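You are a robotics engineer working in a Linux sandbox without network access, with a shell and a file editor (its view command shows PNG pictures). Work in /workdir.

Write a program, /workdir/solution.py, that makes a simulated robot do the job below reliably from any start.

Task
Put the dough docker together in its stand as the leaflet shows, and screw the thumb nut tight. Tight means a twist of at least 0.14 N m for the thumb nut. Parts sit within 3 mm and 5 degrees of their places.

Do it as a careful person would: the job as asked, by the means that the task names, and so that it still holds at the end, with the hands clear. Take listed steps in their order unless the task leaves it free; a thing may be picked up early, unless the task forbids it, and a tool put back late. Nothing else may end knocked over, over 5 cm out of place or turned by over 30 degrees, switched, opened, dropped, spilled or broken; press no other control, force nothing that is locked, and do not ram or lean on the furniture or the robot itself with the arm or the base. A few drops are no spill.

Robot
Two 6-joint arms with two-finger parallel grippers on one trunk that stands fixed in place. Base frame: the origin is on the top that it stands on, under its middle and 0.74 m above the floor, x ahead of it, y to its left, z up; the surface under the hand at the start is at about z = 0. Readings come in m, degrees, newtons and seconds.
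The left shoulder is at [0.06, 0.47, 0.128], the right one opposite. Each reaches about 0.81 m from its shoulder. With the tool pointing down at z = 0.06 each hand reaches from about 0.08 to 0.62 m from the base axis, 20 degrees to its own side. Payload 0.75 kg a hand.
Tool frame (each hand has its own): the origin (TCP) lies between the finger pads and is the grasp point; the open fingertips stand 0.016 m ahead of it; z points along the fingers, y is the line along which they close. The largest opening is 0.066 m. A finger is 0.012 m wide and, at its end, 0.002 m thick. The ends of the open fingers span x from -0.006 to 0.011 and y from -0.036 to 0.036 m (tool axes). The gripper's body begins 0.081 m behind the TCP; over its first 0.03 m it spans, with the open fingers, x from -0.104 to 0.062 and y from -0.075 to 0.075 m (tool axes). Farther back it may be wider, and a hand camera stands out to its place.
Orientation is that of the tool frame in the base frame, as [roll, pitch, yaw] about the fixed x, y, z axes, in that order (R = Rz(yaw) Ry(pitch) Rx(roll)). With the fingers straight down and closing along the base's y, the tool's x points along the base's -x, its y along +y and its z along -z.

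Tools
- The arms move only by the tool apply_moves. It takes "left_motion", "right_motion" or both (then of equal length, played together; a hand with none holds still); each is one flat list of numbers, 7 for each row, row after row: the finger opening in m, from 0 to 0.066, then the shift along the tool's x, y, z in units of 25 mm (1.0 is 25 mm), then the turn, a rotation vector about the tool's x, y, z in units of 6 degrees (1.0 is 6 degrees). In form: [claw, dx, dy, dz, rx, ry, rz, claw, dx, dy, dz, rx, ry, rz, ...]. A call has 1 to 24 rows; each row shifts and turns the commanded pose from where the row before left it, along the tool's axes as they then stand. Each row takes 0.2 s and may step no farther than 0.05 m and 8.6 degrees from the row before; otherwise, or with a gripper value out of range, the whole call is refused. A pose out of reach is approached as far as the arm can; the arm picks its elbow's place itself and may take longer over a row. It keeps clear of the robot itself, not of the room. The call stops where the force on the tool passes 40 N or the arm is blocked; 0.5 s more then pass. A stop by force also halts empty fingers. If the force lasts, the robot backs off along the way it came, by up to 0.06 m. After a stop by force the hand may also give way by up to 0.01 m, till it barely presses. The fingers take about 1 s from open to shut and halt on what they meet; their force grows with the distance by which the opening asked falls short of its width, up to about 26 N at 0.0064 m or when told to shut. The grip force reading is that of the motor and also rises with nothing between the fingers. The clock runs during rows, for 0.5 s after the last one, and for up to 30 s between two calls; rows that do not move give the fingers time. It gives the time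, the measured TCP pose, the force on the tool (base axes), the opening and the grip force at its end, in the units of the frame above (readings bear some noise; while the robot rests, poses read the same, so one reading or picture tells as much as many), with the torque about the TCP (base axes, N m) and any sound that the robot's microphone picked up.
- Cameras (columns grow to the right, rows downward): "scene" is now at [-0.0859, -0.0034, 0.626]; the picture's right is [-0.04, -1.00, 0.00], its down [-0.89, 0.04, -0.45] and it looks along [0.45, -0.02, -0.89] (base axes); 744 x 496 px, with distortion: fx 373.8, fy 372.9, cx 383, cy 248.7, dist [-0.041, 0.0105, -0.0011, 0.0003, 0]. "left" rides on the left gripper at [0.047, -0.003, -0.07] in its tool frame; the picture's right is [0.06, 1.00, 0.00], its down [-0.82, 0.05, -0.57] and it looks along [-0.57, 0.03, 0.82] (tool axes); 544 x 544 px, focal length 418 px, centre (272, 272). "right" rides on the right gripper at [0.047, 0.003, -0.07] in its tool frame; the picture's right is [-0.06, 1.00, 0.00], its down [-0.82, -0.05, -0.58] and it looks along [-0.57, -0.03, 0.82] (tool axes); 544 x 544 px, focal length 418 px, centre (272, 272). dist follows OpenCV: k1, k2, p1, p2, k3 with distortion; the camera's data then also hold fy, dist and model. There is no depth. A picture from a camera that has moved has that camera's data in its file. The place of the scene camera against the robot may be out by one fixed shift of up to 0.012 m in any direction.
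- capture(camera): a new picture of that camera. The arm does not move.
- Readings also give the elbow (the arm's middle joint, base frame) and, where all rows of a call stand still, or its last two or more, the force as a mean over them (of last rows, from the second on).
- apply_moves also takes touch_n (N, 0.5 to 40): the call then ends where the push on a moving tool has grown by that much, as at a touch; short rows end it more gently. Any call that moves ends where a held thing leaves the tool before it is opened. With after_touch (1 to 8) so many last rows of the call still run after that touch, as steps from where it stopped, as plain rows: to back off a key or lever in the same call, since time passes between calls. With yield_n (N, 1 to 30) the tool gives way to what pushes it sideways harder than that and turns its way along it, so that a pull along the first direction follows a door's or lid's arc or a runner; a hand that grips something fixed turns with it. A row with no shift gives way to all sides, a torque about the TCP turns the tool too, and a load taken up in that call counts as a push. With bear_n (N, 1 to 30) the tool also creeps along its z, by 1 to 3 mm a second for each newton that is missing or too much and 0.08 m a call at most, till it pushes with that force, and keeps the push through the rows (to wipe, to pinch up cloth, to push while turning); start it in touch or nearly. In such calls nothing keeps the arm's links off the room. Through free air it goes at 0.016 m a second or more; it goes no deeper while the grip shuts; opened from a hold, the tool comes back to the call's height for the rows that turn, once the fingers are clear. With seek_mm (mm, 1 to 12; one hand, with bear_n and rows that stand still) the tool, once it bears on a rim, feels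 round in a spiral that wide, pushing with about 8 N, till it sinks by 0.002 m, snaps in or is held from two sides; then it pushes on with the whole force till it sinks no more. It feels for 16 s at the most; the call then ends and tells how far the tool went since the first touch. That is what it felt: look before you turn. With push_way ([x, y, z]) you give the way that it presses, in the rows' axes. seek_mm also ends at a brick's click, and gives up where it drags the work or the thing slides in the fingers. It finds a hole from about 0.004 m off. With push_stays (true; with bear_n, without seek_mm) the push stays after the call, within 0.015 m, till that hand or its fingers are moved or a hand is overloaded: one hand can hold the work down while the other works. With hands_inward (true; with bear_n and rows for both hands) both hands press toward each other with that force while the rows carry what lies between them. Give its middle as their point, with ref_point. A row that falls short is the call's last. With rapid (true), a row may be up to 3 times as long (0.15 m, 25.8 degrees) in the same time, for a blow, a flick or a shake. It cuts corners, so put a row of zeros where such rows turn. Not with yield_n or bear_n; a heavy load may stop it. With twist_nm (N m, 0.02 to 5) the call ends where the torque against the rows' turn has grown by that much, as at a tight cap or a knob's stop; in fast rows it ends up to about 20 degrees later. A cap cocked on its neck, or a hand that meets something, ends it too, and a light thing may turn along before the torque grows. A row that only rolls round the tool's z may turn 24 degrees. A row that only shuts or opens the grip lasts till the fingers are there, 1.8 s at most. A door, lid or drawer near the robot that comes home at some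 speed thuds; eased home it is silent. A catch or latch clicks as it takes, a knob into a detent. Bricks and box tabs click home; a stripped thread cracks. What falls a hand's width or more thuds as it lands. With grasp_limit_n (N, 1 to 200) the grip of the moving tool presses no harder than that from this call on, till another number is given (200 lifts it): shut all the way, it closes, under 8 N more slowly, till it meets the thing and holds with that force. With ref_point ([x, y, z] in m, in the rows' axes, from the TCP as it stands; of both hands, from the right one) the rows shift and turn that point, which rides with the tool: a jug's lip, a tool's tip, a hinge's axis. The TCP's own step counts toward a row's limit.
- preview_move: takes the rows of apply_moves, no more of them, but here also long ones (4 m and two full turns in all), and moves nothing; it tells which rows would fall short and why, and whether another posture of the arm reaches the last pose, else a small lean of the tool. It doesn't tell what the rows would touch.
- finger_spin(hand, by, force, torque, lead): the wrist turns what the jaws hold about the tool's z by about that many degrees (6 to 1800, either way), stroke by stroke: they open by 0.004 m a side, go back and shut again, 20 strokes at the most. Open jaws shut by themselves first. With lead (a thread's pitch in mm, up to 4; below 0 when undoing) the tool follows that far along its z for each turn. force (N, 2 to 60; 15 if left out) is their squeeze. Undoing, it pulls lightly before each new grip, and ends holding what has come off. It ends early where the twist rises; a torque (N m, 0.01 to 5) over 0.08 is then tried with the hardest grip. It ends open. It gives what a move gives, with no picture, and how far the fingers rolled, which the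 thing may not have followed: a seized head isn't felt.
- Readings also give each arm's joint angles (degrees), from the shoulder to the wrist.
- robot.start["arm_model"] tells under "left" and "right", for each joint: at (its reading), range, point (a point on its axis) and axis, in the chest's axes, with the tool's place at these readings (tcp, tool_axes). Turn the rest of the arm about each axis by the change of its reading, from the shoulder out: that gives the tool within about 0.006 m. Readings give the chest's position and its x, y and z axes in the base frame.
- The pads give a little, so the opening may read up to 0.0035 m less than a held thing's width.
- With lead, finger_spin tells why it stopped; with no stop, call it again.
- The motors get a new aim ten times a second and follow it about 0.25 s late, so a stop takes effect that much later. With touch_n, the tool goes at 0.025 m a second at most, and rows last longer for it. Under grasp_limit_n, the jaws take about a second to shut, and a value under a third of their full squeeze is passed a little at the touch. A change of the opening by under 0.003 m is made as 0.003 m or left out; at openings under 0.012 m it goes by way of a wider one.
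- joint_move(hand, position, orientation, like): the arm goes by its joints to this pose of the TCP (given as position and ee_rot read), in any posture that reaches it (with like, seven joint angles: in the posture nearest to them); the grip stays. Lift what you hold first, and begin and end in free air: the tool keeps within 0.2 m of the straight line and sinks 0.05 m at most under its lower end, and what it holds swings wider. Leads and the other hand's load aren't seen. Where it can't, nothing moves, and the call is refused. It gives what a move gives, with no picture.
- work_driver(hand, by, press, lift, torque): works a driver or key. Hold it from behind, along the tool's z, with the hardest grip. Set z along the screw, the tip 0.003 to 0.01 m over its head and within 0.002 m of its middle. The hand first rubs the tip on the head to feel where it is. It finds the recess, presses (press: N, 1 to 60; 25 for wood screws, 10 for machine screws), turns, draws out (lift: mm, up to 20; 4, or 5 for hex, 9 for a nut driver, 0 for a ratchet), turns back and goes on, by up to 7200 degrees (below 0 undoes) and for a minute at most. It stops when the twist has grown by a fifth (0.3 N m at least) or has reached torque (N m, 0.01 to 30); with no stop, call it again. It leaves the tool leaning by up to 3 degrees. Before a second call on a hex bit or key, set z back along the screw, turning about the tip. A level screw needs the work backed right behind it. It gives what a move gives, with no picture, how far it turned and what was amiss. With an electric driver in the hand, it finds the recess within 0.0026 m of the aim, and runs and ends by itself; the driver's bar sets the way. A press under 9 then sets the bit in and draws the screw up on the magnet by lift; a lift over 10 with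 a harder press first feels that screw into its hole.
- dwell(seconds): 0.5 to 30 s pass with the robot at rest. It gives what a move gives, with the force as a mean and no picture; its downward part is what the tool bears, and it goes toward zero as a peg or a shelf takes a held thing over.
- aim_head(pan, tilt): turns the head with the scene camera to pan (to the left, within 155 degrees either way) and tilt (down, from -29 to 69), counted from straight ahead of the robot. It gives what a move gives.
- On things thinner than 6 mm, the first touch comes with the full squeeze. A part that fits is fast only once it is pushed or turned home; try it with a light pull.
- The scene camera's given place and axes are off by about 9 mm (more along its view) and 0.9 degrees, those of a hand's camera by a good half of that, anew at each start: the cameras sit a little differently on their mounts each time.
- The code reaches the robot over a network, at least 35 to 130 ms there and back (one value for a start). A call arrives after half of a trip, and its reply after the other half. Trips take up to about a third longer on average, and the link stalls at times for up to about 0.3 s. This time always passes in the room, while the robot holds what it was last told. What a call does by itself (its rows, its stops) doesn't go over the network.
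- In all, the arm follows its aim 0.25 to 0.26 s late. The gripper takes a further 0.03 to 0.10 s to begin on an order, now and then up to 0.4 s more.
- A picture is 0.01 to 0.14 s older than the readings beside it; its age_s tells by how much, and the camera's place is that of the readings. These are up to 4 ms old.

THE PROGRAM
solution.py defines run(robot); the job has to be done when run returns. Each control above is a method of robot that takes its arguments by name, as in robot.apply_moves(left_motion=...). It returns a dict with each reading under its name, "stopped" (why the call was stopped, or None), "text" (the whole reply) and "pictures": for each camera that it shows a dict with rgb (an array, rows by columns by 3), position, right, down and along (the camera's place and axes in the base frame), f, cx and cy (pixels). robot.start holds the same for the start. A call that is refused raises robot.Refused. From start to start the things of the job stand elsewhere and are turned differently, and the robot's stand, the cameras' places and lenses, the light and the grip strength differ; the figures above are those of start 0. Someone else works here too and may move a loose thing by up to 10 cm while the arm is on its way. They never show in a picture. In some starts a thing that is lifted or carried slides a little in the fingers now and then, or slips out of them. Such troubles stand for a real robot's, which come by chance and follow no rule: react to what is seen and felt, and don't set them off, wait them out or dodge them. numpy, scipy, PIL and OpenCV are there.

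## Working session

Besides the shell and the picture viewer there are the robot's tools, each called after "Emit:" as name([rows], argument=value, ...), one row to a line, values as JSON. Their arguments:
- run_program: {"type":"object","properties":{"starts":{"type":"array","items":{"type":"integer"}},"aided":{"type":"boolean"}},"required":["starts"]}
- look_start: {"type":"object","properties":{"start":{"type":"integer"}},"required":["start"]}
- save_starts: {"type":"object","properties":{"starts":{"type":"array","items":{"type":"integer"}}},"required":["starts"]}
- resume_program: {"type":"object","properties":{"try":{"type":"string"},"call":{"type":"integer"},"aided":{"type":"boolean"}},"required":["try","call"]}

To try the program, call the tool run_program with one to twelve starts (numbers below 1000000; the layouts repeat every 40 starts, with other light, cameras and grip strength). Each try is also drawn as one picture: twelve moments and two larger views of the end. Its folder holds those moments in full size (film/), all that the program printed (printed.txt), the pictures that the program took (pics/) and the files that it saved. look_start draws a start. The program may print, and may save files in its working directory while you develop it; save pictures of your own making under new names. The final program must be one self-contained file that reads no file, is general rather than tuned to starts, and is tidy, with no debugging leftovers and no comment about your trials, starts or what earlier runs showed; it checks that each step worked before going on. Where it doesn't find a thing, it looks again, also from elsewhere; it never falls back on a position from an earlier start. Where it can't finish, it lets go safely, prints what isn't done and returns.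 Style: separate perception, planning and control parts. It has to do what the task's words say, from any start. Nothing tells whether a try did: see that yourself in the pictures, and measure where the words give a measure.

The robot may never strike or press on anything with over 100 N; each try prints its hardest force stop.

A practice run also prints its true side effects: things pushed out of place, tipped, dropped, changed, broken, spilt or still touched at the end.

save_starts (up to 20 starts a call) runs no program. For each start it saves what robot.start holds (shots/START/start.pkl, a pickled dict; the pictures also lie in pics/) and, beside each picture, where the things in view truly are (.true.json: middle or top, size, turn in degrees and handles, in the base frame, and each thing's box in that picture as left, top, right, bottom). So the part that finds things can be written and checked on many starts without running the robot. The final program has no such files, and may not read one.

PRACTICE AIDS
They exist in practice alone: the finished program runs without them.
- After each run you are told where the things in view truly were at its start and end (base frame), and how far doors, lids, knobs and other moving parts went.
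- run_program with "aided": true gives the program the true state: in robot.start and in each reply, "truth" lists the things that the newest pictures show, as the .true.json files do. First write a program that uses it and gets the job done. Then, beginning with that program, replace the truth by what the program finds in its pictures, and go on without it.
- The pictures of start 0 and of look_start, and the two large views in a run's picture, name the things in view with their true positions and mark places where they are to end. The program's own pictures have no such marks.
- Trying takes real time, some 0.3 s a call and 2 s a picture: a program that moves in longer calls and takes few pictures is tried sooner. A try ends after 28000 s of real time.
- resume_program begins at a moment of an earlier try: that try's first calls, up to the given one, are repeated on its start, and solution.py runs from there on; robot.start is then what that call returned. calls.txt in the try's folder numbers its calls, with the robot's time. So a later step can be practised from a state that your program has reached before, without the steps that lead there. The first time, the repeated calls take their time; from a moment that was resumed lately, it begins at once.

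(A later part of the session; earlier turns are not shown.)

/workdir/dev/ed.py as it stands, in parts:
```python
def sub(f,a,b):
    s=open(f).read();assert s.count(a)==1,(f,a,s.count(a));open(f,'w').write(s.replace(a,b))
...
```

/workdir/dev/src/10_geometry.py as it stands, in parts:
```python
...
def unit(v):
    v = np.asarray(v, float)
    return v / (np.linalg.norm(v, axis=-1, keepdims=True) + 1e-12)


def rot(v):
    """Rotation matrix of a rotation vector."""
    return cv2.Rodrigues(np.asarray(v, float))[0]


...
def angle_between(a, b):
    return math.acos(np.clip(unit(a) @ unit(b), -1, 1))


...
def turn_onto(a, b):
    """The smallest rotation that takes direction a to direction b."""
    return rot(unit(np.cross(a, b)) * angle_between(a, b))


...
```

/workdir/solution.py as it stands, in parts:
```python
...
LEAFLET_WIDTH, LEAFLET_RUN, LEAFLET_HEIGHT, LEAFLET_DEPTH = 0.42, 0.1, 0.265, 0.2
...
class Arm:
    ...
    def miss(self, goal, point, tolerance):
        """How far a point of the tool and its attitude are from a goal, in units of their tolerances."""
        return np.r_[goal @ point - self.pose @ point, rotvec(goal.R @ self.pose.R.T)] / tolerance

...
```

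```bash
cd /workdir/dev; cat src/80_job.py
```

```text
# =============================================================================
# Control: the job
# =============================================================================

ATTEMPTS = 12                                        # for each part
CLOSE_VIEW = 0.15
LEAST_FIRST_SUPPORT = 0.4
LEAST_SUPPORT = {WHEEL: 0.42, RING: 0.55, BUSH: 0.55, NUT: 0.42}
LEAST_STACKED_SUPPORT = {WHEEL: 0.42, RING: 0.42, BUSH: 0.34, NUT: 0.55}
AT_PART = within(0.001, 0.0007, 2)
OVER_TIP = within(0.0005, 0.004, 1.5)
JUST_OVER_TIP = within(0.0006, 0.002, 2)
ALONG_AXLE = within(0.0004, 0.0015, 1.5)
ROUND_NUT = within(0.0006, 0.0015, 1.2)
NUT_CATCH = 0.0012                                   # how far off centre the nut surely finds the thread
TWIST_AIM = 0.185                                    # N m: well over tight, too little to wring the frame out of its stand


class Job:
    def __init__(self, robot):
        self.robot = robot
        self.bench, self.arms = None, {}
        self.in_hand = {}
        self.tips = {}
        self.nut_heights = []
        self.tried = []

    # ---- getting about

    def pilot(self, arm, solids=None):
        held = self.in_hand.get(arm.hand)
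        return Pilot(arm.model, solids or self.bench.solids(), arm.gap if held else max(arm.gap, arm.opening), held)

    def back_off(self, arm, pilot=None):
        """Leave a tight place along a straight line."""
        pilot = pilot or self.pilot(arm)
        room = pilot.clearance(arm.q)
        if room < TRAVEL_MARGIN / 2:
            free = pilot.way_out(arm.pose, margin=min(0.0, room) - 0.002)
            if free:
                arm.glide(free)
            else:
                arm.rise(0.03)
        if not arm.in_step:
            arm.synchronise()

    def try_travel(self, arm, pilot, goal, onwards=()):
        route = pilot.route(arm.q, goal)
        if route is None or not arm.allows(route + list(onwards)):
            say('  no route' if route is None else '  not allowed', arm.hand, (goal / DEG).round())  # DEV
            return False
        arm.follow(route)
        return True

    def travel(self, arm, goals, solids=None):
        """Go to the first of some postures to which there is a way."""
        pilot = self.pilot(arm, solids)
        self.back_off(arm, pilot)
        if not any(self.try_travel(arm, pilot, goal) for goal in itertools.islice(goals, 10)):
            raise Setback(f"the {arm.hand} arm finds no way")

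    def approach(self, arm, options):
        """Go to the free end of the first of some visits to which there is a way; gives that visit or None."""
        pilot = self.pilot(arm)
        self.back_off(arm, pilot)
        for visit in itertools.islice(options, 30):
            if self.try_travel(arm, pilot, arm.model.motors(visit.free), [arm.model.motors(visit.tool)]):
                return visit
        return None

    def park(self):
        for arm in self.arms.values():
            if np.abs(arm.q - PARKED).max() > 3 * DEG:
                self.travel(arm, [PARKED])
                arm.synchronise()

    def scene_view(self):
        picture = self.robot.capture(camera="scene")["pictures"]["scene"]
        PICS.append(('scene', picture, 0, NOW[0].get('time_s'), None))  # DEV
        return View("scene", picture)

    def scan(self):
        self.park()
        self.bench.update(self.bench.survey.locate(self.scene_view()))

    # ---- getting ready

    def find_bench(self):
        """Find the fixtures, turning the head if they don't show at once."""
        view = View("scene", self.robot.start["pictures"]["scene"])
        for pan, tilt in ((0, 62), (0, 52), (20, 60), (-20, 60), (None, None)):
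            places = find_fixtures(view)
            if places:
                survey = Survey(places)
                survey.fit([view], (6, 3))
                return Bench(survey)
            if pan is not None:
                self.robot.aim_head(pan=pan, tilt=tilt)
                view = self.scene_view()
        raise Setback("the stand and the boards are not to be seen")

    def survey_views(self, arm, targets, count):
        """Look at some points of the table from widely differing postures."""
        solids = self.bench.solids() + [box(Pose(), (-1, -1, 0), (1, 1, 0.03))]
        pilot = self.pilot(arm, solids)
        for q in survey_postures(pilot, targets, arm.q, count):
            if self.attempt(self.try_travel, arm, pilot, q):
                yield arm.look()

    def set_up(self):
        """Find the bench, and measure the errors of the arms and cameras against it."""
        self.bench = self.find_bench()
        survey = self.bench.survey
        self.arms = {hand: Arm(self.robot, hand, survey) for hand in HANDS}
        for arm in self.arms.values():
            self.try_travel(arm, self.pilot(arm), PARKED)
            arm.synchronise()
        views = []
        for count in (9, 13):
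            for arm, board in zip(self.arms.values(), ("blue", "yellow")):
                corners = np.array(list(itertools.product((-0.35, 0.35), (-0.35, 0.35), [0]))) * SLABS[board]
                views += self.survey_views(arm, [*(survey.frame(board) @ corners), self.bench.stand @ (0, 0.05, 0)], count)
                self.park()
            agreement = survey.calibrate(views + [self.scene_view()])
            say('cal', {h: round(float(a), 2) for h, a in agreement.items()}, len(views))  # DEV
            rec('cal', x=survey._pack())  # DEV
            if min(agreement.values()) > 0.7:
                return
        raise Setback("the cameras' pictures do not agree on where things are")

    # ---- finding and taking a part

    def search(self, kind):
        """Look for a part all over the table with the hand cameras."""
        say('SEARCH', kind.name)  # DEV
        for arm in self.arms.values():
            side = 1 if arm.hand == "left" else -1
            targets = [np.array([x, side * y, 0]) for x in (0.02, 0.14, 0.27) for y in (0.03, 0.18, 0.34)]
            arm.open(MAX_GAP)
            for view in self.survey_views(arm, targets, 12):
                spots = self.bench.candidates(view, Plan(view).spots(kind))
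                if spots:
                    self.park()
                    return spots[0]
            self.park()
        self.bench.false_spots.clear()
        raise Setback(f"no {kind.name} is to be found")

    def inspect(self, arm, spot):
        """The exact pose of a part, from two close views."""
        kind, point, views, points = spot.kind, spot.pose.p, [], []
        arm.opening = open_for(kind)
        for _ in range(2):
            self.travel(arm, viewpoints(self.pilot(arm), point, arm.q, CLOSE_VIEW, [view.pose.p - point for view in views]))
            views.append(arm.look())
            points += [p for p in [spot_near(views[-1], kind, point)] if p is not None]
            point = points[0] if points else point
        part = measure_part(views, kind, point)
        say('inspect', arm.hand, mm(part.pose.p), 'off', mm(part.pose.p - spot.pose.p), 'tilt %.0f s%.2f' % (part.tilt / DEG, part.support), len(points))  # DEV
        rec('inspect', kind=kind.name, pose=part.pose, support=part.support, spot=spot.pose.p)  # DEV
        if part.support < LEAST_FIRST_SUPPORT:
            self.bench.false_spots.append((kind, spot.pose.p))
            raise Setback(f"there is no {kind.name} where one seemed to lie")
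        return part

    def check_held(self, arm, view):
        """Measure anew how the part lies in the hand."""
        before = self.in_hand[arm.hand]
        held = find_held(view, before)
        say('  held', desc(held), 'gap', mm(arm.gap))  # DEV
        rec('held', kind=held.kind.name, pose=held.pose, before=before.pose, support=held.support, gap=arm.gap)  # DEV
        if held.support < LEAST_SUPPORT[held.kind] or not fits_gap(held.kind, arm.gap):
            raise Setback(f"the {held.kind.name} does not sit well in the fingers")
        self.in_hand[arm.hand] = held
        return held

    def take(self, arm, part, visit):
        """From the free end of a visit, look once more, go in, pinch the part and lift it."""
        kind, outwards = part.kind, unit(visit.free.p - visit.tool.p)
        if np.linalg.norm(visit.free.p - visit.tool.p) > 0.035:
            arm.glide(visit.tool.shifted(0.03 * outwards))
        now = find_again(arm.look(), part)
        say('  again', mm(now.pose.p - part.pose.p), 's%.2f' % now.support)  # DEV
        rec('again', kind=kind.name, pose=now.pose, before=part.pose, support=now.support)  # DEV
        if now.support < LEAST_SUPPORT[kind]:
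            raise Setback(f"the {kind.name} is no longer where it was")
        goal = now.pose @ part.pose.inv @ visit.tool
        arm.glide(goal.shifted(0.004 * outwards))
        arm.settle(goal, PINCH, AT_PART, 3)
        short = (arm.pose @ PINCH - goal @ PINCH)[2]
        if 0.0015 < short < 0.005:                   # the fingertips have met the board
            say('  met board', mm(short))  # DEV
            goal = goal.shifted(EZ * (short + 0.0005))
        arm.settle(goal, PINCH, AT_PART, 3)
        if np.linalg.norm(goal @ PINCH - arm.pose @ PINCH) > 0.003:
            raise Setback(f"the fingers did not get round the {kind.name}")
        expected = Part(kind, arm.pose.inv @ now.pose)
        arm.grip(GENTLE_GRIP)
        say('  gap', mm(arm.gap), 'expect', desc(expected))  # DEV
        if not fits_gap(kind, arm.gap):
            raise Setback(f"the fingers missed the {kind.name}")
        arm.grip(WHEEL_GRIP if kind is WHEEL else FULL_GRIP)
        expected.pose.p[1] = 0
        self.in_hand[arm.hand] = expected
        arm.glide(visit.free)

    def lay_down(self, arm):
        """Set the part in the hand on a clear spot of a board."""
        held = self.in_hand[arm.hand]
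        spots = clear_spots(self.bench, arm.model, held.kind, arm.pose.p * (1, 1, 0))[:24:3]
        fingers = Pilot(arm.model, self.bench.solids(), arm.gap + 0.005)
        visit = self.approach(arm, lay_downs(fingers, held, spots, arm.q))
        if visit is None:
            raise Setback(f"there is no place to lay the {held.kind.name} down")
        say('lay down', mm(visit.tool @ held.pose.p), 'tilt %.0f' % (Part(held.kind, visit.tool @ held.pose).tilt / DEG))  # DEV
        arm.glide(visit.tool.shifted(0.003 * EZ))
        arm.settle(visit.tool, held.pose.p, within(0.003, 0.0012, 4), 3)
        self.let_go(arm)
        arm.glide(visit.free)

    def let_go(self, arm):
        held = self.in_hand.pop(arm.hand)
        arm.open(open_for(held.kind))

    def tip_for(self, arm):
        """Where this arm last found the axle's tip, or where the stand's place puts it."""
        return self.bench.stand @ self.tips.get(arm.hand, AXLE_TIP)

    def grasp_options(self, arm, part):
        """Sets of grasps, each with whether it suits the axle; the later ones only serve to move a part."""
        def pilot(opening, padding):
            return Pilot(arm.model, self.bench.solids(part.pose.p, padding), opening)

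        wide, narrow = pilot(open_for(part.kind), 0.003), pilot(min(MAX_GAP, 2 * part.kind.radius + 0.01), -0.002)
        at_axle = Pilot(arm.model, standing_solids(self.bench.survey), 2 * part.kind.radius)
        leans = threadable_leans(at_axle, part.kind, self.tip_for(arm), self.bench.stand)
        yield True, wide, grasps(wide, part, leans, arm.q)
        yield True, narrow, grasps(narrow, part, leans, arm.q)
        widest = MAX_GAP / 2 - part.kind.radius - 0.004
        for aside in sorted({min(aside, widest) for aside in (0.0, 0.004, 0.008, 0.013, 0.018)}):
            fitting = pilot(min(MAX_GAP, 2 * (part.kind.radius + aside) + 0.01), -0.002)
            yield False, fitting, grasps(fitting, part, ALL_LEANS, arm.q, asides={-aside, aside})
            yield False, fitting, grasps(fitting, part, ALL_LEANS, arm.q, SLANTS, {-aside, aside}, 0.0055)

    def approach_part(self, arm, part):
        """Go to the start of a grasp not yet tried; gives it and whether it suits the axle, or None."""
        for suits_axle, pilot, options in self.grasp_options(arm, part):
            arm.opening = pilot.gap
            visit = self.approach(arm, (option for option in options if not any(map(option.resembles, self.tried))))
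            if visit:
                say('  grasp', suits_axle, mm(pilot.gap), (arm.q / DEG).round())  # DEV
                self.tried.append(visit)
                return visit, suits_axle
        return None

    def pick(self, spot):
        """Pick up the part at a spot; gives the arm and whether its grasp suits the axle, or None."""
        say('=====', len(self.bench.mounted), spot.kind.name, mm(spot.pose.p), 's%.2f' % spot.support, 'loose', len(self.bench.loose))  # DEV
        self.bench.troublesome.append(spot.pose.p)
        for arm in sorted(self.arms.values(), key=lambda a: np.linalg.norm(a.pose.p - spot.pose.p)):
            if next(viewpoints(self.pilot(arm), spot.pose.p, arm.q, CLOSE_VIEW), None) is None:
                continue
            part = self.inspect(arm, spot)
            self.bench.loose = [part if other is spot else other for other in self.bench.loose]
            grasp = self.approach_part(arm, part)
            if grasp:
                visit, suits_axle = grasp
                self.take(arm, part, visit)
                self.bench.loose = [other for other in self.bench.loose if other is not part]
                self.check_held(arm, arm.look())
                self.tried.clear()
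                return arm, suits_axle
            self.park()
        self.tried.clear()
        return None

    def fetch(self, kind):
        """Take a part in a grasp that suits the axle, and give the arm.

        Failing that, move the part or one in its way to a better place, and give None.
        """
        self.scan()
        spot = self.bench.easiest(kind) or self.search(kind)
        neighbour = self.bench.neighbour(spot)
        taken = self.pick(spot) or neighbour and self.pick(neighbour)
        if not taken:
            raise Setback(f"neither hand can take the {kind.name}")
        arm, suits_axle = taken
        if suits_axle and self.in_hand[arm.hand].kind is kind:
            return arm
        self.lay_down(arm)
        return None

    # ---- threading

    def go_to_axle(self, arm):
        """Bring the part in the hand beside the axle's tip; gives the attitude that it is to go on in, and lookouts."""
        held, tip = self.in_hand[arm.hand], self.tip_for(arm)
        pilot = self.pilot(arm)
        self.back_off(arm, pilot)
        for attitude in threading_attitudes(self.pilot(arm, standing_solids(self.bench.survey)), held, tip, self.bench.stand):
            level = on_tip(held, tip, attitude)
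            lookouts = tip_lookouts(pilot, arm.view, held, tip, level)
            if lookouts and self.try_travel(arm, pilot, arm.model.motors(lookouts[0]), [arm.model.motors(level)]):
                say('at axle', (arm.q / DEG).round(), [mm((l.inv @ tip)).round() for l in lookouts[:2]])  # DEV
                return attitude, lookouts
        raise Setback(f"the {held.kind.name} cannot be brought to the axle like this")

    def sight_tip(self, arm, lookouts):
        """Look for the axle's tip until two findings agree; gives it or None."""
        guess = self.tip_for(arm)
        findings = [guess] if arm.hand in self.tips else []
        for lookout in lookouts:
            if np.linalg.norm(lookout.p - arm.pose.p) > 0.008:
                arm.glide(lookout)
            view = arm.look()
            self.check_held(arm, view)
            tip, clarity = find_tip(view, guess, 0.007)
            say('  tip', mm(tip - self.bench.stand @ AXLE_TIP), '%.1f' % clarity)  # DEV
            rec('tip', tip=tip, guess=guess, clarity=clarity)  # DEV
            if clarity > 5:
                if any(np.linalg.norm(tip - other) < 0.0015 for other in findings):
                    self.tips[arm.hand] = self.bench.stand.inv @ tip
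                    return tip
                findings.append(tip)
        return None

    def hover(self, arm, level):
        """Centre the part in the hand well clear over the axle's tip."""
        arm.glide(level.shifted(0.011 * EZ))
        arm.settle(level.shifted(0.007 * EZ), self.in_hand[arm.hand].pose.p, OVER_TIP)

    def lower(self, arm, level, tip):
        """Lower the part in the hand in short steps; gives the offset of its underside from the tip, and its tilt, on arrival."""
        point = self.in_hand[arm.hand].pose.p
        depth = min(THREADING_DEPTH, tip[2] - self.bench.stack_top - 0.002)

        def sunk(tool):
            return (level @ point - tool @ point)[2]

        arm.nudge(level.shifted(0.003 * EZ), point, ALONG_AXLE)
        arm.settle(level.shifted(0.003 * EZ), point, JUST_OVER_TIP, 4)
        say('  hover', mm(level @ point - arm.pose @ point))  # DEV
        steps, stalls = [arm.pose], 0
        while sunk(arm.pose) < depth - 0.003 and stalls < 2:
            arm.nudge(level.shifted(-min(depth, sunk(arm.pose) + 0.007) * EZ), point, ALONG_AXLE)
            say('  down', mm(level @ point - arm.pose @ point), arm.reply[arm.hand + '_contact_force'])  # DEV
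            stalls += sunk(arm.pose) < sunk(steps[-1]) + 0.002
            steps.append(arm.pose)
        arrival = next(tool for tool in steps if sunk(tool) > sunk(arm.pose) - 0.001)
        held = self.check_held(arm, arm.look())
        part = Part(held.kind, arrival @ held.pose)
        say('  on', mm(part.pose.p - EZ * held.kind.height / 2 - tip), 'tilt %.1f' % (part.tilt / DEG), [(t['centre'], t['tilt']) for t in arm.reply.get('truth', []) if 'nut' in t['name'] and held.kind is NUT or 'handle' in t['name']])  # DEV
        return part.pose.p - EZ * held.kind.height / 2 - tip, part.tilt

    def slip_on(self, arm, tip, attitude):
        """Lower a part with a plain bore down the axle and let it go; gives whether it went on."""
        offset, _ = self.lower(arm, on_tip(self.in_hand[arm.hand], tip, attitude), tip)
        if np.hypot(*offset[:2]) > 0.004 or offset[2] > -0.009:
            return False
        self.let_go(arm)
        return True

    def start_nut(self, arm, tip, attitude):
        """Set the nut on the thread and let it go; gives True.

        If it comes down askew it is only eased up a little and centred anew:
        its thread may have caught all the same, and a lift would pull the frame out of the stand.
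        """
        try:
            aim = tip
            for _ in range(5):
                offset, tilt = self.lower(arm, on_tip(self.in_hand[arm.hand], aim, attitude), tip)
                if np.hypot(*offset[:2]) < NUT_CATCH and tilt < 5 * DEG:
                    break
                aim = tip + EZ * (offset[2] + 0.001)
        finally:
            self.let_go(arm)
        return True

    def thread(self, arm):
        """Put the part in the hand on the axle and let it go; gives True."""
        kind = self.in_hand[arm.hand].kind
        for _ in range(5):
            attitude, lookouts = self.go_to_axle(arm)
            tip = self.sight_tip(arm, lookouts)
            if tip is None:
                self.tips.pop(arm.hand, None)
                self.scan()
                continue
            level = on_tip(self.in_hand[arm.hand], tip, attitude)
            try:
                self.hover(arm, level)
                if (self.start_nut if kind is NUT else self.slip_on)(arm, tip, attitude):
                    return True
            finally:
                if arm.hand in self.in_hand and not fits_gap(kind, arm.gap):
                    self.let_go(arm)
                arm.rise(level.p[2] + LOOK_HEIGHT - arm.pose.p[2])
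        raise Setback(f"the {kind.name} does not go on the axle")

    def is_on_axle(self, arm, kind):
        """Whether a part lies on top of the stack, as seen from up to three sides."""
        seat = self.seat_for(arm, kind)
        solids = self.bench.solids() + [part_solid(Part(kind, seat), 0.002)]
        sights = [EZ]
        for _ in range(3):
            self.travel(arm, viewpoints(self.pilot(arm, solids), seat.p, arm.q, CLOSE_VIEW + 0.01, sights), solids)
            view = arm.look()
            part = find_stacked(view, kind, seat)
            say('stack', mm(part.pose.p - seat.p), 's%.2f' % part.support, 'sight %.0f' % (angle_between(view.pose.p - seat.p, EZ) / DEG))  # DEV
            rec('stack', kind=kind.name, seat=seat, pose=part.pose, support=part.support, n=len(self.bench.mounted))  # DEV
            if part.support > LEAST_STACKED_SUPPORT[kind]:
                return True
            sights.append(view.pose.p - seat.p)
        return False

    def seat_for(self, arm, kind):
        """Where this arm is to expect the next part on the axle."""
        seat = self.bench.seat(kind).shifted((self.tip_for(arm) - self.bench.stand @ AXLE_TIP) * (1, 1, 0))
        return seat.shifted(EZ * (THREAD_LENGTH - self.nut_sunk)) if kind is NUT else seat

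    # ---- setbacks

    def attempt(self, step, *arguments):
        """Carry out a step; after a setback, tidy up and give None."""
        try:
            return step(*arguments)
        except MISHAPS as setback:
            print(f"Setback: {setback}.")
            say('SETBACK', setback, '' if isinstance(setback, Setback) else traceback.format_exc())  # DEV
            self.recover()
            return None

    def recover(self):
        """Put down what is still held, open the fingers and withdraw."""
        for arm, step in itertools.product(self.arms.values(), (self.put_back, self.release, self.back_off)):
            try:
                step(arm)
            except MISHAPS as setback:
                print(f"While withdrawing: {setback}.")
                say('SETBACK in recovery', setback, '' if isinstance(setback, Setback) else traceback.format_exc())  # DEV

    def put_back(self, arm):
        if arm.hand in self.in_hand and arm.gap > 0.004:
            self.lay_down(arm)

    def release(self, arm):
        self.in_hand.pop(arm.hand, None)
        if arm.opening == 0:
            arm.open(min(MAX_GAP, max(arm.gap + 0.012, 0.036)))

    # ---- screwing

    @property
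    def nut_sunk(self):
        return self.nut_heights[0] - self.nut_heights[-1] if self.nut_heights else 0.0

    def screwing_arm(self):
        """The arm that can stand most nearly upright over the nut, and its tool's pose there."""
        solids, centre = standing_solids(self.bench.survey), self.bench.seat(NUT).p + EZ * THREAD_LENGTH
        options = {arm: screwing_pose(Pilot(arm.model, solids, open_for(NUT)), centre) for arm in self.arms.values()}
        if not any(options.values()):
            raise Setback("neither hand can turn the nut")
        arm = min((arm for arm in options if options[arm]), key=lambda a: options[a][0])
        say('screw', arm.hand, 'lean %.1f' % (options[arm][0] / DEG))  # DEV
        return arm, options[arm][1]

    def see_nut(self, arm, expected):
        nut = find_stacked(arm.look(), NUT, expected)
        say('nut', mm(nut.pose.p), 'tilt %.1f s%.2f' % (nut.tilt / DEG, nut.support))  # DEV
        rec('nut', pose=nut.pose, support=nut.support)  # DEV
        if nut.support < LEAST_STACKED_SUPPORT[NUT]:
            raise Setback("the nut is not where it was on the axle")
        return nut.pose

    def grip_nut(self, arm, centre, attitude):
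        goal = Pose(centre - attitude @ NUT_GRIP, attitude)
        if np.linalg.norm(goal.p - arm.pose.p) > 0.008:
            arm.glide(goal.shifted(0.004 * EZ))
        arm.settle(goal, NUT_GRIP, ROUND_NUT)
        if np.hypot(*(arm.pose @ NUT_GRIP - centre)[:2]) > 0.002:
            raise Setback("the fingers did not get round the nut")
        arm.grip(FULL_GRIP)
        if not fits_gap(NUT, arm.gap):
            raise Setback("the fingers missed the nut")

    def wind_up(self, arm, friction):
        """Turn on in small steps until the twist is as aimed for or rises no more; gives the twist that was reached."""
        twists = []
        while len(twists) < 16 and (len(twists) < 5 or max(twists[-3:]) > max(twists[:-3]) + 0.005):
            arm.roll(1.2 * DEG, 1.2 * DEG)
            twists.append(arm.steady_twist() - friction)
            say('    wind %.3f' % twists[-1], (arm.q / DEG).round(1), arm.reply[arm.hand + '_contact_force'], arm.reply[arm.hand + '_ft_torque'], mm(arm.gap), [(t['centre'], t['yaw'], t['tilt']) for t in arm.reply.get('truth', []) if 'nut' in t['name']])  # DEV
            if twists[-1] > TWIST_AIM:
                break
        say('  wind up', np.round(twists, 2), 'grip', arm.reply[arm.hand + '_finger_force'])  # DEV
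        return max(twists)

    def stroke(self, arm, friction):
        """Turn the gripped nut for one stroke or until it resists; gives the twist that was reached."""
        step = (6 if self.nut_sunk < 0.65 * THREAD_LENGTH else 3.5) * DEG
        while True:
            left = STROKE - STROKE_START - clockwise(arm.hand) * arm.q[5]
            if left < 10 * DEG or arm.roll(left, step, twist_nm=0.1):
                return 0.0
            twist = self.wind_up(arm, friction)
            if twist > 0.7 * TIGHT:
                return twist

    def screw(self, arm, tool):
        """Screw the nut down by strokes of the last joint and tighten it; gives the twist."""
        nut = self.seat_for(arm, NUT)
        self.park()
        arm.opening = open_for(NUT)
        self.travel(arm, [arm.model.motors(tool.shifted(0.04 * EZ), JOINT_LEEWAY)],
                    self.bench.solids() + [part_solid(Part(NUT, nut), 0.002)])
        friction = arm.wrist_friction()
        try:
            for _ in range(20):
                arm.roll(-STROKE_START - clockwise(arm.hand) * arm.q[5], 24 * DEG)
                nut = self.see_nut(arm, nut)
                self.nut_heights.append(nut.p[2])
                self.grip_nut(arm, nut.p, tool.R)
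                if len(self.nut_heights) > 2 and self.nut_sunk < 0.001:      # the thread has not taken yet
                    say('  press')  # DEV
                    arm.glide(arm.pose.shifted(-0.002 * EZ))
                twist = self.stroke(arm, friction)
                say('  stroke', (arm.q / DEG).round(1), 'gap', mm(arm.gap), 'twist %.2f' % twist, 'sunk', mm(self.nut_sunk))  # DEV
                seated = self.nut_sunk > 0.55 * THREAD_LENGTH
                if twist and not seated:                                     # cross-threaded: undo it
                    arm.roll(-STROKE_START - 15 * DEG - clockwise(arm.hand) * arm.q[5], 8 * DEG)
                arm.open(open_for(NUT))
                if seated and twist > 1.15 * TIGHT:
                    self.see_nut(arm, nut)
                    return twist
            raise Setback("the nut does not come tight")
        finally:
            arm.open(open_for(NUT))
            arm.rise(0.04)

    # ---- the whole

    def mount(self, kind):
        """Get one more part onto the axle."""
        for _ in range(ATTEMPTS):
            arm = self.attempt(self.fetch, kind)
            if arm:
                threaded = self.attempt(self.thread, arm)
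                seen = self.attempt(self.is_on_axle, arm, kind)
                if seen or threaded and not self.lies_about(kind):
                    return
        raise Setback(f"the {kind.name} could not be put on")

    def lies_about(self, kind):
        """Whether as many parts of a kind lie loose as before one was taken."""
        self.scan()
        say('COUNT', [round(spot.support, 2) for spot in self.bench.loose if spot.kind is kind])  # DEV
        return kind is NUT or sum(spot.kind is kind for spot in self.bench.loose) >= self.bench.still_needed(kind)

    def fit_nut(self):
        """Put the nut on and screw it tight, starting anew if it comes off; gives the twist."""
        self.mount(NUT)
        for _ in range(4):
            arm, tool = self.screwing_arm()
            twist = self.attempt(self.screw, arm, tool)
            if twist:
                return twist
            if self.nut_sunk < 0.002 and not self.attempt(self.is_on_axle, arm, NUT):
                self.nut_heights.clear()
                self.mount(NUT)
        raise Setback("the nut could not be screwed tight")

    def assemble(self):
        self.set_up()
        for kind in LEAFLET_ORDER[:-1]:
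            self.mount(kind)
            self.bench.mounted.append(kind)
        twist = self.fit_nut()
        self.bench.mounted.append(NUT)
        print(f"The docker is put together; the nut was tightened with {twist:.2f} N m.")


def run(robot):
    job = Job(robot)
    try:
        job.assemble()
    except MISHAPS as setback:
        say('GAVE UP', setback, '' if isinstance(setback, Setback) else traceback.format_exc())  # DEV
        job.recover()
        missing = LEAFLET_ORDER[len(job.bench.mounted):] if job.bench else LEAFLET_ORDER
        print(f"Not finished: {setback}. Still to be fitted: {', '.join(kind.name for kind in missing)}.")
    job.attempt(job.park)
```

```bash
cd /workdir/dev; sed -n 45,62p src/10_geometry.py; cat src/30_things.py; cat src/70_control.py; sed -n 128,136p src/60_planning.py; sed -n 108,114p src/65_grasps.py
```

```text
def heading(angle):
    return np.array([math.cos(angle), math.sin(angle), 0.0])


def wrap(angle, period=2 * math.pi):
    return (angle + period / 2) % period - period / 2


def turn_onto(a, b):
    """The smallest rotation that takes direction a to direction b."""
    return rot(unit(np.cross(a, b)) * angle_between(a, b))


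class Pose:
    """A rigid frame. `a @ b` chains frames, `a @ points` maps points out of a."""

    def __init__(self, p=(0, 0, 0), R=None):
        self.p = np.array(p, float)
# =============================================================================
# The things of the job
# =============================================================================

class Kind:
    """A sort of part: a round body about its z axis, perhaps with pins round it or a dome on top."""

    def __init__(self, name, hub, height, pins=0.0, dome=0.0):
        self.name, self.hub, self.height, self.radius = name, hub, height, hub + pins
        top = height / 2
        cap = [(0.6 * hub, top - 0.33 * dome)] if dome else []
        self.profile = np.array([(0, -top), (hub, -top), (hub, top - dome)] + cap + [(0, top)])


WHEEL = Kind("pin wheel", 0.015, 0.012, pins=0.011)
RING = Kind("spacer ring", 0.0105, 0.010)
BUSH = Kind("end bush", 0.016, 0.009)
NUT = Kind("thumb nut", 0.013, 0.017, dome=0.003)
KINDS = (WHEEL, RING, BUSH, NUT)
LEAFLET_ORDER = (BUSH,) + (WHEEL, RING) * 4 + (WHEEL, BUSH, NUT)
PIN_PITCH = 30 * DEG
THREAD_LENGTH = 0.008                                # how far the nut sinks from resting on the axle to its seat
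TIGHT = 0.14                                         # N m
BORE_RADIUS = 0.0044
FLAT = 8 * DEG                                       # a part tilted less than this lies flat
TURNED_OVER = Pose(R=rot(EX * math.pi))

BOARD_HEIGHT = 0.008
SLABS = {"blue": (0.27, 0.19, BOARD_HEIGHT), "yellow": (0.27, 0.15, BOARD_HEIGHT), "stand": (0.09, 0.22, 0.008)}
LEAFLET_WIDTH, LEAFLET_RUN, LEAFLET_HEIGHT, LEAFLET_DEPTH = 0.42, 0.1, 0.265, 0.2
# In the stand's frame:
AXLE_TIP = np.array([0.0, 0.07, 0.155])
AXLE_RADIUS, TIP_RADIUS = 0.004, 0.0031
SHOULDER_HEIGHT = 0.026                              # where the first part comes to lie
STAND_BOXES = (((-0.018, 0.008, 0), (0.018, 0.092, 0.022)),             # socket
               ((-0.011, 0.018, 0), (0.011, 0.028, 0.097)),             # the frame's upright
               ((-0.013, -0.114, 0.072), (0.013, 0.028, 0.099)),        # handle
               ((-0.021, -0.084, 0), (0.021, -0.056, 0.089)))           # its rest


class Part:
    """A part where it lies. The pose's z points out of its upper (the nut's closed) face."""

    def __init__(self, kind, pose, support=0.0):
        self.kind, self.pose, self.support = kind, pose, support

    @property
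    def tilt(self):
        return angle_between(self.pose.axis, EZ)


# =============================================================================
# Control
# =============================================================================

TRAVEL_SPEED = 0.17
GENTLE_GRIP, WHEEL_GRIP, FULL_GRIP = 7, 16, 200      # N


def within(across, height, degrees):
    """Tolerances for a pose: level, upright and in attitude."""
    return np.r_[across, across, height, [degrees * DEG] * 3]


class Setback(Exception):
    """A step that did not work out."""


MISHAPS = (Setback, ValueError, LookupError, cv2.error)      # the last three: a picture with too little in it to work on


def rows_between(start, poses, gap):
    """The rows of a move through some poses, in the robot's own units."""
    rows = []
    for a, b in zip([start] + poses, poses):
        step = a.inv @ b
        rows.append([gap, *(step.p / 0.025), *(rotvec(step.R) / (6 * DEG))])
    return rows


def flattened(rows):
    return [float(value) for row in rows for value in row]


def subdivided(hand, start, postures, step, turn):
    """More postures along the same way, so that the tool makes no longer step than those given."""
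    path = []
    for a, b in zip([start] + postures, postures):
        poses = [forward(hand, a + share * (b - a)) for share in np.linspace(0, 1, 7)]
        pace = max(max(np.linalg.norm(v.p - u.p) / step, np.linalg.norm(rotvec(u.R.T @ v.R)) / turn)
                   for u, v in zip(poses, poses[1:]))
        count = int(6 * pace) + 1
        path += [a + (k + 1) / count * (b - a) for k in range(count)]
    return path


class Slack:
    """How far each joint's command has to lead it, backwards and forwards, before it moves."""

    PER_LOAD = np.array([[0, -0.245, -0.17, -0.8, -0.3, 0], [0, -0.09, -0.02, -0.8, -0.3, 0]]) * DEG
    LIGHT = np.array([True, False, False, True, True, True])

    def __init__(self, hand):
        self.hand = hand
        self.direction = np.zeros(6)
        self.unloaded = np.array([[-0.12, -0.8, -0.3, -0.1, -0.15, -0.1], [0.12, 0.4, 0.3, 0.1, 0.15, 0.1]]) * DEG

    def leads(self, q):
        return self.unloaded + self.PER_LOAD * gravity_torques(self.hand, q)

    def command(self, q, change):
        backwards, forwards = self.leads(q)
        return q + np.where(change > 2e-4, forwards, np.where(change < -2e-4, backwards, (backwards + forwards) / 2))

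    def learn(self, command, q, wanted, change):
        """Learn from the joints that went the way they were to go, and from the light ones that stayed put."""
        errors = np.clip(command - q - self.leads(q), -0.5 * DEG, 0.5 * DEG)
        for way, sign in enumerate((-1, 1)):
            moved = (sign * wanted > 0) & (sign * change > 0.15 * DEG)
            stuck = (sign * wanted > 0.08 * DEG) & ~moved & (sign * errors[way] > 0) & self.LIGHT
            self.unloaded[way] += (0.35 * moved + 0.6 * stuck) * errors[way]
            self.direction[moved] = sign


class Arm:
    """Moves one arm and takes its pictures. Poses are true ones, postures are motor angles."""

    def __init__(self, robot, hand, survey):
        self.robot, self.hand, self.survey = robot, hand, survey
        self.slack = Slack(hand)
        self.opening, self.view = MAX_GAP, None
        self.note(robot.start)
        self.aim, self.in_step = self.reading, False

    @property
    def model(self):
        return self.survey.arms[self.hand]

    @property
    def pose(self):
        return self.model.tool(self.q)

    def note(self, reply):
        turn = Rotation.from_euler("xyz", reply[self.hand + "_ee_rot"], degrees=True).as_matrix()
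        self.reading = Pose(reply[self.hand + "_position"], turn)
        self.q = inverse(self.hand, self.reading)
        self.gap = reply[self.hand + "_finger_gap"]
        self.twist = -float(self.reading.axis @ reply[self.hand + "_ft_torque"])
        self.reply = NOW[0] = reply  # DEV

    def call(self, control, **arguments):
        try:
            reply = control(**arguments)
        except self.robot.Refused as refusal:
            self.aim, self.in_step = self.reading, False
            raise Setback(f"a move of the {self.hand} arm was refused: {refusal}") from refusal
        self.note(reply)
        return reply

    def send(self, rows, **options):
        """Play some rows; gives False if they ended at a rising twist, as asked for."""
        for first in range(0, len(rows), 24):
            reply = self.call(self.robot.apply_moves, **{self.hand + "_motion": flattened(rows[first:first + 24])}, **options)
            if reply["stopped"] or "out of reach" in reply["text"]:
                self.aim, self.in_step = self.reading, "is now the measured one" in (reply["stopped"] or "")
                if "twist_nm" in options and "torque grew" in reply["text"]:
                    return False
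                raise Setback(f"the {self.hand} arm was stopped: {reply['stopped'] or 'out of reach'}")
        return True

    def commands(self, postures, speed):
        """The postures that the arm passes row by row, and those that it has to be told for that."""
        path = subdivided(self.hand, self.q, postures, 0.2 * speed, 7.5 * DEG)
        led = [self.slack.command(b, b - a) for a, b in zip([self.q] + path, path)]
        return path, subdivided(self.hand, inverse(self.hand, self.aim), led, 0.047, 8.3 * DEG)

    def allows(self, postures):
        """Whether the robot itself finds all these postures in reach and clear of its own body."""
        commands = self.commands(postures, TRAVEL_SPEED)[1]
        poses = [forward(self.hand, q) for q in commands[:-12][::len(commands) // 12 + 1] + commands[-12:]]
        rows = rows_between(self.aim, poses, self.opening)
        try:
            return "fall short" not in self.robot.preview_move(**{self.hand + "_motion": flattened(rows)})["text"]
        except self.robot.Refused:
            return False

    def follow(self, postures, speed=TRAVEL_SPEED):
        """Pass through some postures, leading each joint by its slack."""
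        path, commands = self.commands(postures, speed)
        poses = [forward(self.hand, q) for q in commands]
        rows, before = rows_between(self.aim, poses, self.opening), self.q
        self.aim = poses[-1]
        self.send(rows)
        self.slack.learn(commands[-1], self.q, path[-1] - ([before] + path)[-2], self.q - before)
        LOG.append((self.hand, self.reply['time_s'], before, path[-1], commands[-1], self.q, speed, len(rows)))  # DEV

    def synchronise(self):
        """Make the robot's commanded pose the one that is kept here, from which it strays at the bounds of its reach."""
        angles, before = Rotation.from_matrix(self.aim.R).as_euler("xyz", degrees=True), self.q
        self.call(self.robot.joint_move, hand=self.hand, position=flattened([self.aim.p]), orientation=flattened([angles]))
        self.in_step = True
        say('  sync', self.hand, ((self.q - before) / DEG).round(2))  # DEV
        if np.abs(self.q - before).max() > 0.7 * DEG:
            self.slack = Slack(self.hand)

    def glide(self, goal, speed=0.06):
        """Go to a pose along a straight line."""
        path = [self.model.motors(pose, JOINT_LEEWAY) for pose in poses_between(self.pose, goal)]
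        if path[-1] is None:
            raise Setback(f"the {self.hand} arm cannot reach that far")
        self.follow([q for q in path if q is not None], speed)

    def rise(self, height):
        """Lift the tool straight up, or by the shoulder alone where the arm is too short for that."""
        goal = self.pose.shifted(height * EZ)
        if self.model.motors(goal, JOINT_LEEWAY) is not None:
            self.glide(goal)
        else:
            reach = np.hypot(*(goal.p - chain(self.hand, self.q)[1][0])[:2])
            self.follow([self.q - np.r_[0, height / reach, 0, 0, 0, 0]], 0.06)

    def roll(self, angle, step, **options):
        """Turn the last joint alone, clockwise as seen from the wrist."""
        count = max(1, math.ceil(abs(angle) / step - 1e-6))
        self.aim = self.aim @ Pose(R=rot(EZ * angle))
        return self.send([[self.opening, 0, 0, 0, 0, 0, angle / count / (6 * DEG)]] * count, **options)

    def steady_twist(self):
        first = self.twist
        self.call(self.robot.dwell, seconds=0.5)
        return (first + self.twist) / 2

    def wrist_friction(self):
        """The twist that is read while the last joint turns clockwise in free air."""
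        twists = []
        for _ in range(5):
            self.roll(1.2 * DEG, 1.2 * DEG)
            twists.append(self.steady_twist())
        say('friction', np.round(twists, 3))  # DEV
        return max(0.0, np.mean(twists[1:]))

    def miss(self, goal, point, tolerance):
        """How far a point of the tool and its attitude are from a goal, in units of their tolerances."""
        return np.r_[goal @ point - self.pose @ point, rotvec(goal.R @ self.pose.R.T)] / tolerance

    def nudge(self, goal, point, tolerance, speed=0.03):
        """One short step to a goal, with the coarse shoulder and elbow only where they do more good than harm."""
        axes, joints, _ = chain(self.hand, self.q)
        effect = np.c_[np.cross(axes, self.pose @ point - joints), axes].T / tolerance[:, None]
        miss, options = self.miss(goal, point, tolerance), []
        for used in itertools.product((1,), (0, 1), (0, 1), (1,), (1,), (1,)):
            J = effect * used
            change = np.linalg.solve(J.T @ J + np.eye(6) * 100, J.T @ miss)
            if np.all((self.q + change < JOINT_HIGH + 0.3 * DEG) | (change < 0)) or not options:
                scatter = np.where(change * self.slack.direction > 0, 0.08, 0.2) * DEG * used
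                options.append((np.sum((J @ change - miss) ** 2) + np.sum((effect * scatter) ** 2), change))
        self.follow([self.q + min(options, key=lambda option: option[0])[1]], speed)

    def settle(self, goal, point, tolerance, tries=5):
        for _ in range(tries):
            if np.abs(self.miss(goal, point, tolerance)).max() < 1:
                break
            self.nudge(goal, point, tolerance)
            say('  settle', (self.miss(goal, point, tolerance) * tolerance / np.r_[[MM] * 3, [DEG] * 3]).round(1))  # DEV
        return np.abs(self.miss(goal, point, tolerance)).max() < 2

    def open(self, opening):
        self.opening = opening
        self.send([[opening, 0, 0, 0, 0, 0, 0]], grasp_limit_n=FULL_GRIP)

    def grip(self, force):
        self.opening = 0.0
        self.send([[0.0, 0, 0, 0, 0, 0, 0]], grasp_limit_n=force)

    def look(self):
        self.call(self.robot.dwell, seconds=0.5)
        picture = self.robot.capture(camera=self.hand)["pictures"][self.hand]
        self.view = self.survey.locate(View(self.hand, picture, self.q, self.gap))
        PICS.append((self.hand, dict(picture, q=self.q), self.gap, self.reply['time_s'], self.reply.get('truth')))  # DEV
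        return self.view


LOG, PICS, NOW, REC = [], [], [{}], []  # DEV
def say(*a): open('say.txt', 'a').write(' '.join(map(str, ('%.0f' % NOW[0].get('time_s', 0), '#%d' % (len(PICS) - 1)) + a)) + '\n')  # DEV
def mm(v): return (np.asarray(v) / MM).round(1)  # DEV
def desc(p): return 'p%s lean %.1f roll %.1f s%.2f' % (mm(p.pose.p), math.atan2(p.pose.axis[0], -p.pose.axis[2]) / DEG, math.asin(p.pose.axis[1]) / DEG, p.support)  # DEV
def rec(tag, **k): REC.append(dict(tag=tag, pic=len(PICS) - 1, t=NOW[0].get('time_s'), **{n: (v.p, v.R) if isinstance(v, Pose) else v for n, v in k.items()}))  # DEV
        q = self.model.motors(pose, leeway)
        return q if q is not None and self.clearance(q) >= margin else None

    def might_reach(self, places, attitudes, rise):
        """A quick test of many tool poses: within the first joint's range, and not plainly deeper in something than a rise mends."""
        x, y, _ = (places - WRIST_TO_TCP * attitudes[:, :, 2]).T * np.c_[[1, 1 if self.model.hand == "left" else -1, 1]]
        swivels = np.arctan2(SHOULDER[1] - y, x - SHOULDER[0]) - self.model.errors[0]
        lowest = places[:, 2] + np.min(attitudes[:, 2] @ self.gripper[:, :3].T - self.gripper[:, 3], axis=1)
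        likely = (swivels < JOINT_HIGH[0]) & (lowest > -rise)
def visits(pilot, options, up, margin, most_rise):
    """Those of some (cost, tool, posture) that have room, once risen a little, and a way out."""
    base_rooms = (pilot.base_room(q) for _, _, q in options)
    likely = [(cost + 300 * max(0.0, 0.005 - room), tool, q) for (cost, tool, q), room in zip(options, base_rooms) if room > -0.004]
    likely.sort(key=lambda option: option[0])
    for first in range(0, len(likely), 900):
        roomy = []
```

```bash
cd /workdir/dev; cat > /tmp/e90.py <<'EOF'
from ed import *
sub('src/10_geometry.py' if not G.endswith('10_geometry.py') else G, '''def turn_onto(a, b):
    """The smallest rotation that takes direction a to direction b."""
    return rot(unit(np.cross(a, b)) * angle_between(a, b))


''', '')
EOF
cat ed.py; cat exp/common.py; cat build.py
```

```text
def sub(f,a,b):
    s=open(f).read();assert s.count(a)==1,(f,a,s.count(a));open(f,'w').write(s.replace(a,b))
def between(f,a,b,new):
    s=open(f).read();i=s.index(a);j=s.index(b,i) if b else len(s);open(f,'w').write(s[:i]+new+s[j:])
K='src/20_kinematics.py';PL='src/60_planning.py';G='src/65_grasps.py';J='src/80_job.py';P='src/55_poses.py';C='src/70_control.py';T='src/30_things.py';S='src/45_survey.py';PA='src/50_parts.py';V='src/40_views.py'
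import pickle, time, os, traceback
np.set_printoptions(precision=4,suppress=True,linewidth=170)
def dump(**extra):
    small=[(c,{k:(cv2.imencode('.png',v)[1] if k=='rgb' else v) for k,v in p.items()},g,t,tr) for c,p,g,t,tr in PICS]
    cal=[r['x'] for r in REC if r['tag']=='cal']
    pickle.dump(dict(log=LOG,pics=small,rec=REC,cal=cal[-1] if cal else None,**extra),open('log.pkl','wb'))
_run=run
def run(robot):
    try: _run(robot)
    except Exception: say('CRASH',traceback.format_exc());print('CRASH')
    say('END cpu %.0f'%time.process_time());dump()
import glob,sys
src=''.join(open(f).read() for f in sorted(glob.glob('/workdir/dev/src/*.py')))
if sys.argv[1]=='final':
    src=''.join(l for l in src.splitlines(True) if not l.rstrip().endswith('# DEV')).rstrip()+'\n'
else:
    src+='\n'+open('/workdir/dev/exp/common.py').read()+'\n'+open(f'/workdir/dev/exp/{sys.argv[1]}.py').read()
compile(src,'solution.py','exec')
open('/workdir/solution.py','w').write(src);print(len(src.splitlines()),'lines')
```

```bash
cd /workdir/dev; cat > /tmp/e90.py <<'EOF'
from ed import *
sub('src/10_geometry.py', '''def turn_onto(a, b):
    """The smallest rotation that takes direction a to direction b."""
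    return rot(unit(np.cross(a, b)) * angle_between(a, b))


''', '')
sub(T,'LEAFLET_WIDTH, LEAFLET_RUN, LEAFLET_HEIGHT, LEAFLET_DEPTH = 0.42, 0.1, 0.265, 0.2','LEAFLET_WIDTH, LEAFLET_RUN, LEAFLET_HEIGHT = 0.42, 0.1, 0.265')
sub(C,'''        return np.abs(self.miss(goal, point, tolerance)).max() < 2
''','')
sub(PL,'"""A quick test of many tool poses: within the first joint\'s range, and not plainly deeper in something than a rise mends."""','"""A quick test of many tool poses: within the first joint\'s range, and no deeper in anything than a rise mends."""')
sub(G,'''    likely = [(cost + 300 * max(0.0, 0.005 - room), tool, q) for (cost, tool, q), room in zip(options, base_rooms) if room > -0.004]
''','''    likely = [(cost + 300 * max(0.0, 0.005 - room), tool, q)
              for (cost, tool, q), room in zip(options, base_rooms) if room > -0.004]
''')
EOF
PYTHONPATH=. python3 /tmp/e90.py; grep -n "settle(" src/*; python3 build.py final; python3 -m pyflakes ../solution.py 2>&1 | head; python3 build.py dev; rm -rf /tmp/src_033; cp -r src /tmp/src_033; cat exp/dev.py
```

```text
src/70_control.py:208:    def settle(self, goal, point, tolerance, tries=5):
src/80_job.py:189:        arm.settle(goal, PINCH, AT_PART, 3)
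src/80_job.py:194:        arm.settle(goal, PINCH, AT_PART, 3)
src/80_job.py:217:        arm.settle(visit.tool, held.pose.p, within(0.003, 0.0012, 4), 3)
src/80_job.py:331:        arm.settle(level.shifted(0.007 * EZ), self.in_hand[arm.hand].pose.p, OVER_TIP)
src/80_job.py:342:        arm.settle(level.shifted(0.003 * EZ), point, JUST_OVER_TIP, 4)
src/80_job.py:481:        arm.settle(goal, NUT_GRIP, ROUND_NUT)
2214 lines
python3.13: No module named pyflakes
2276 lines
```

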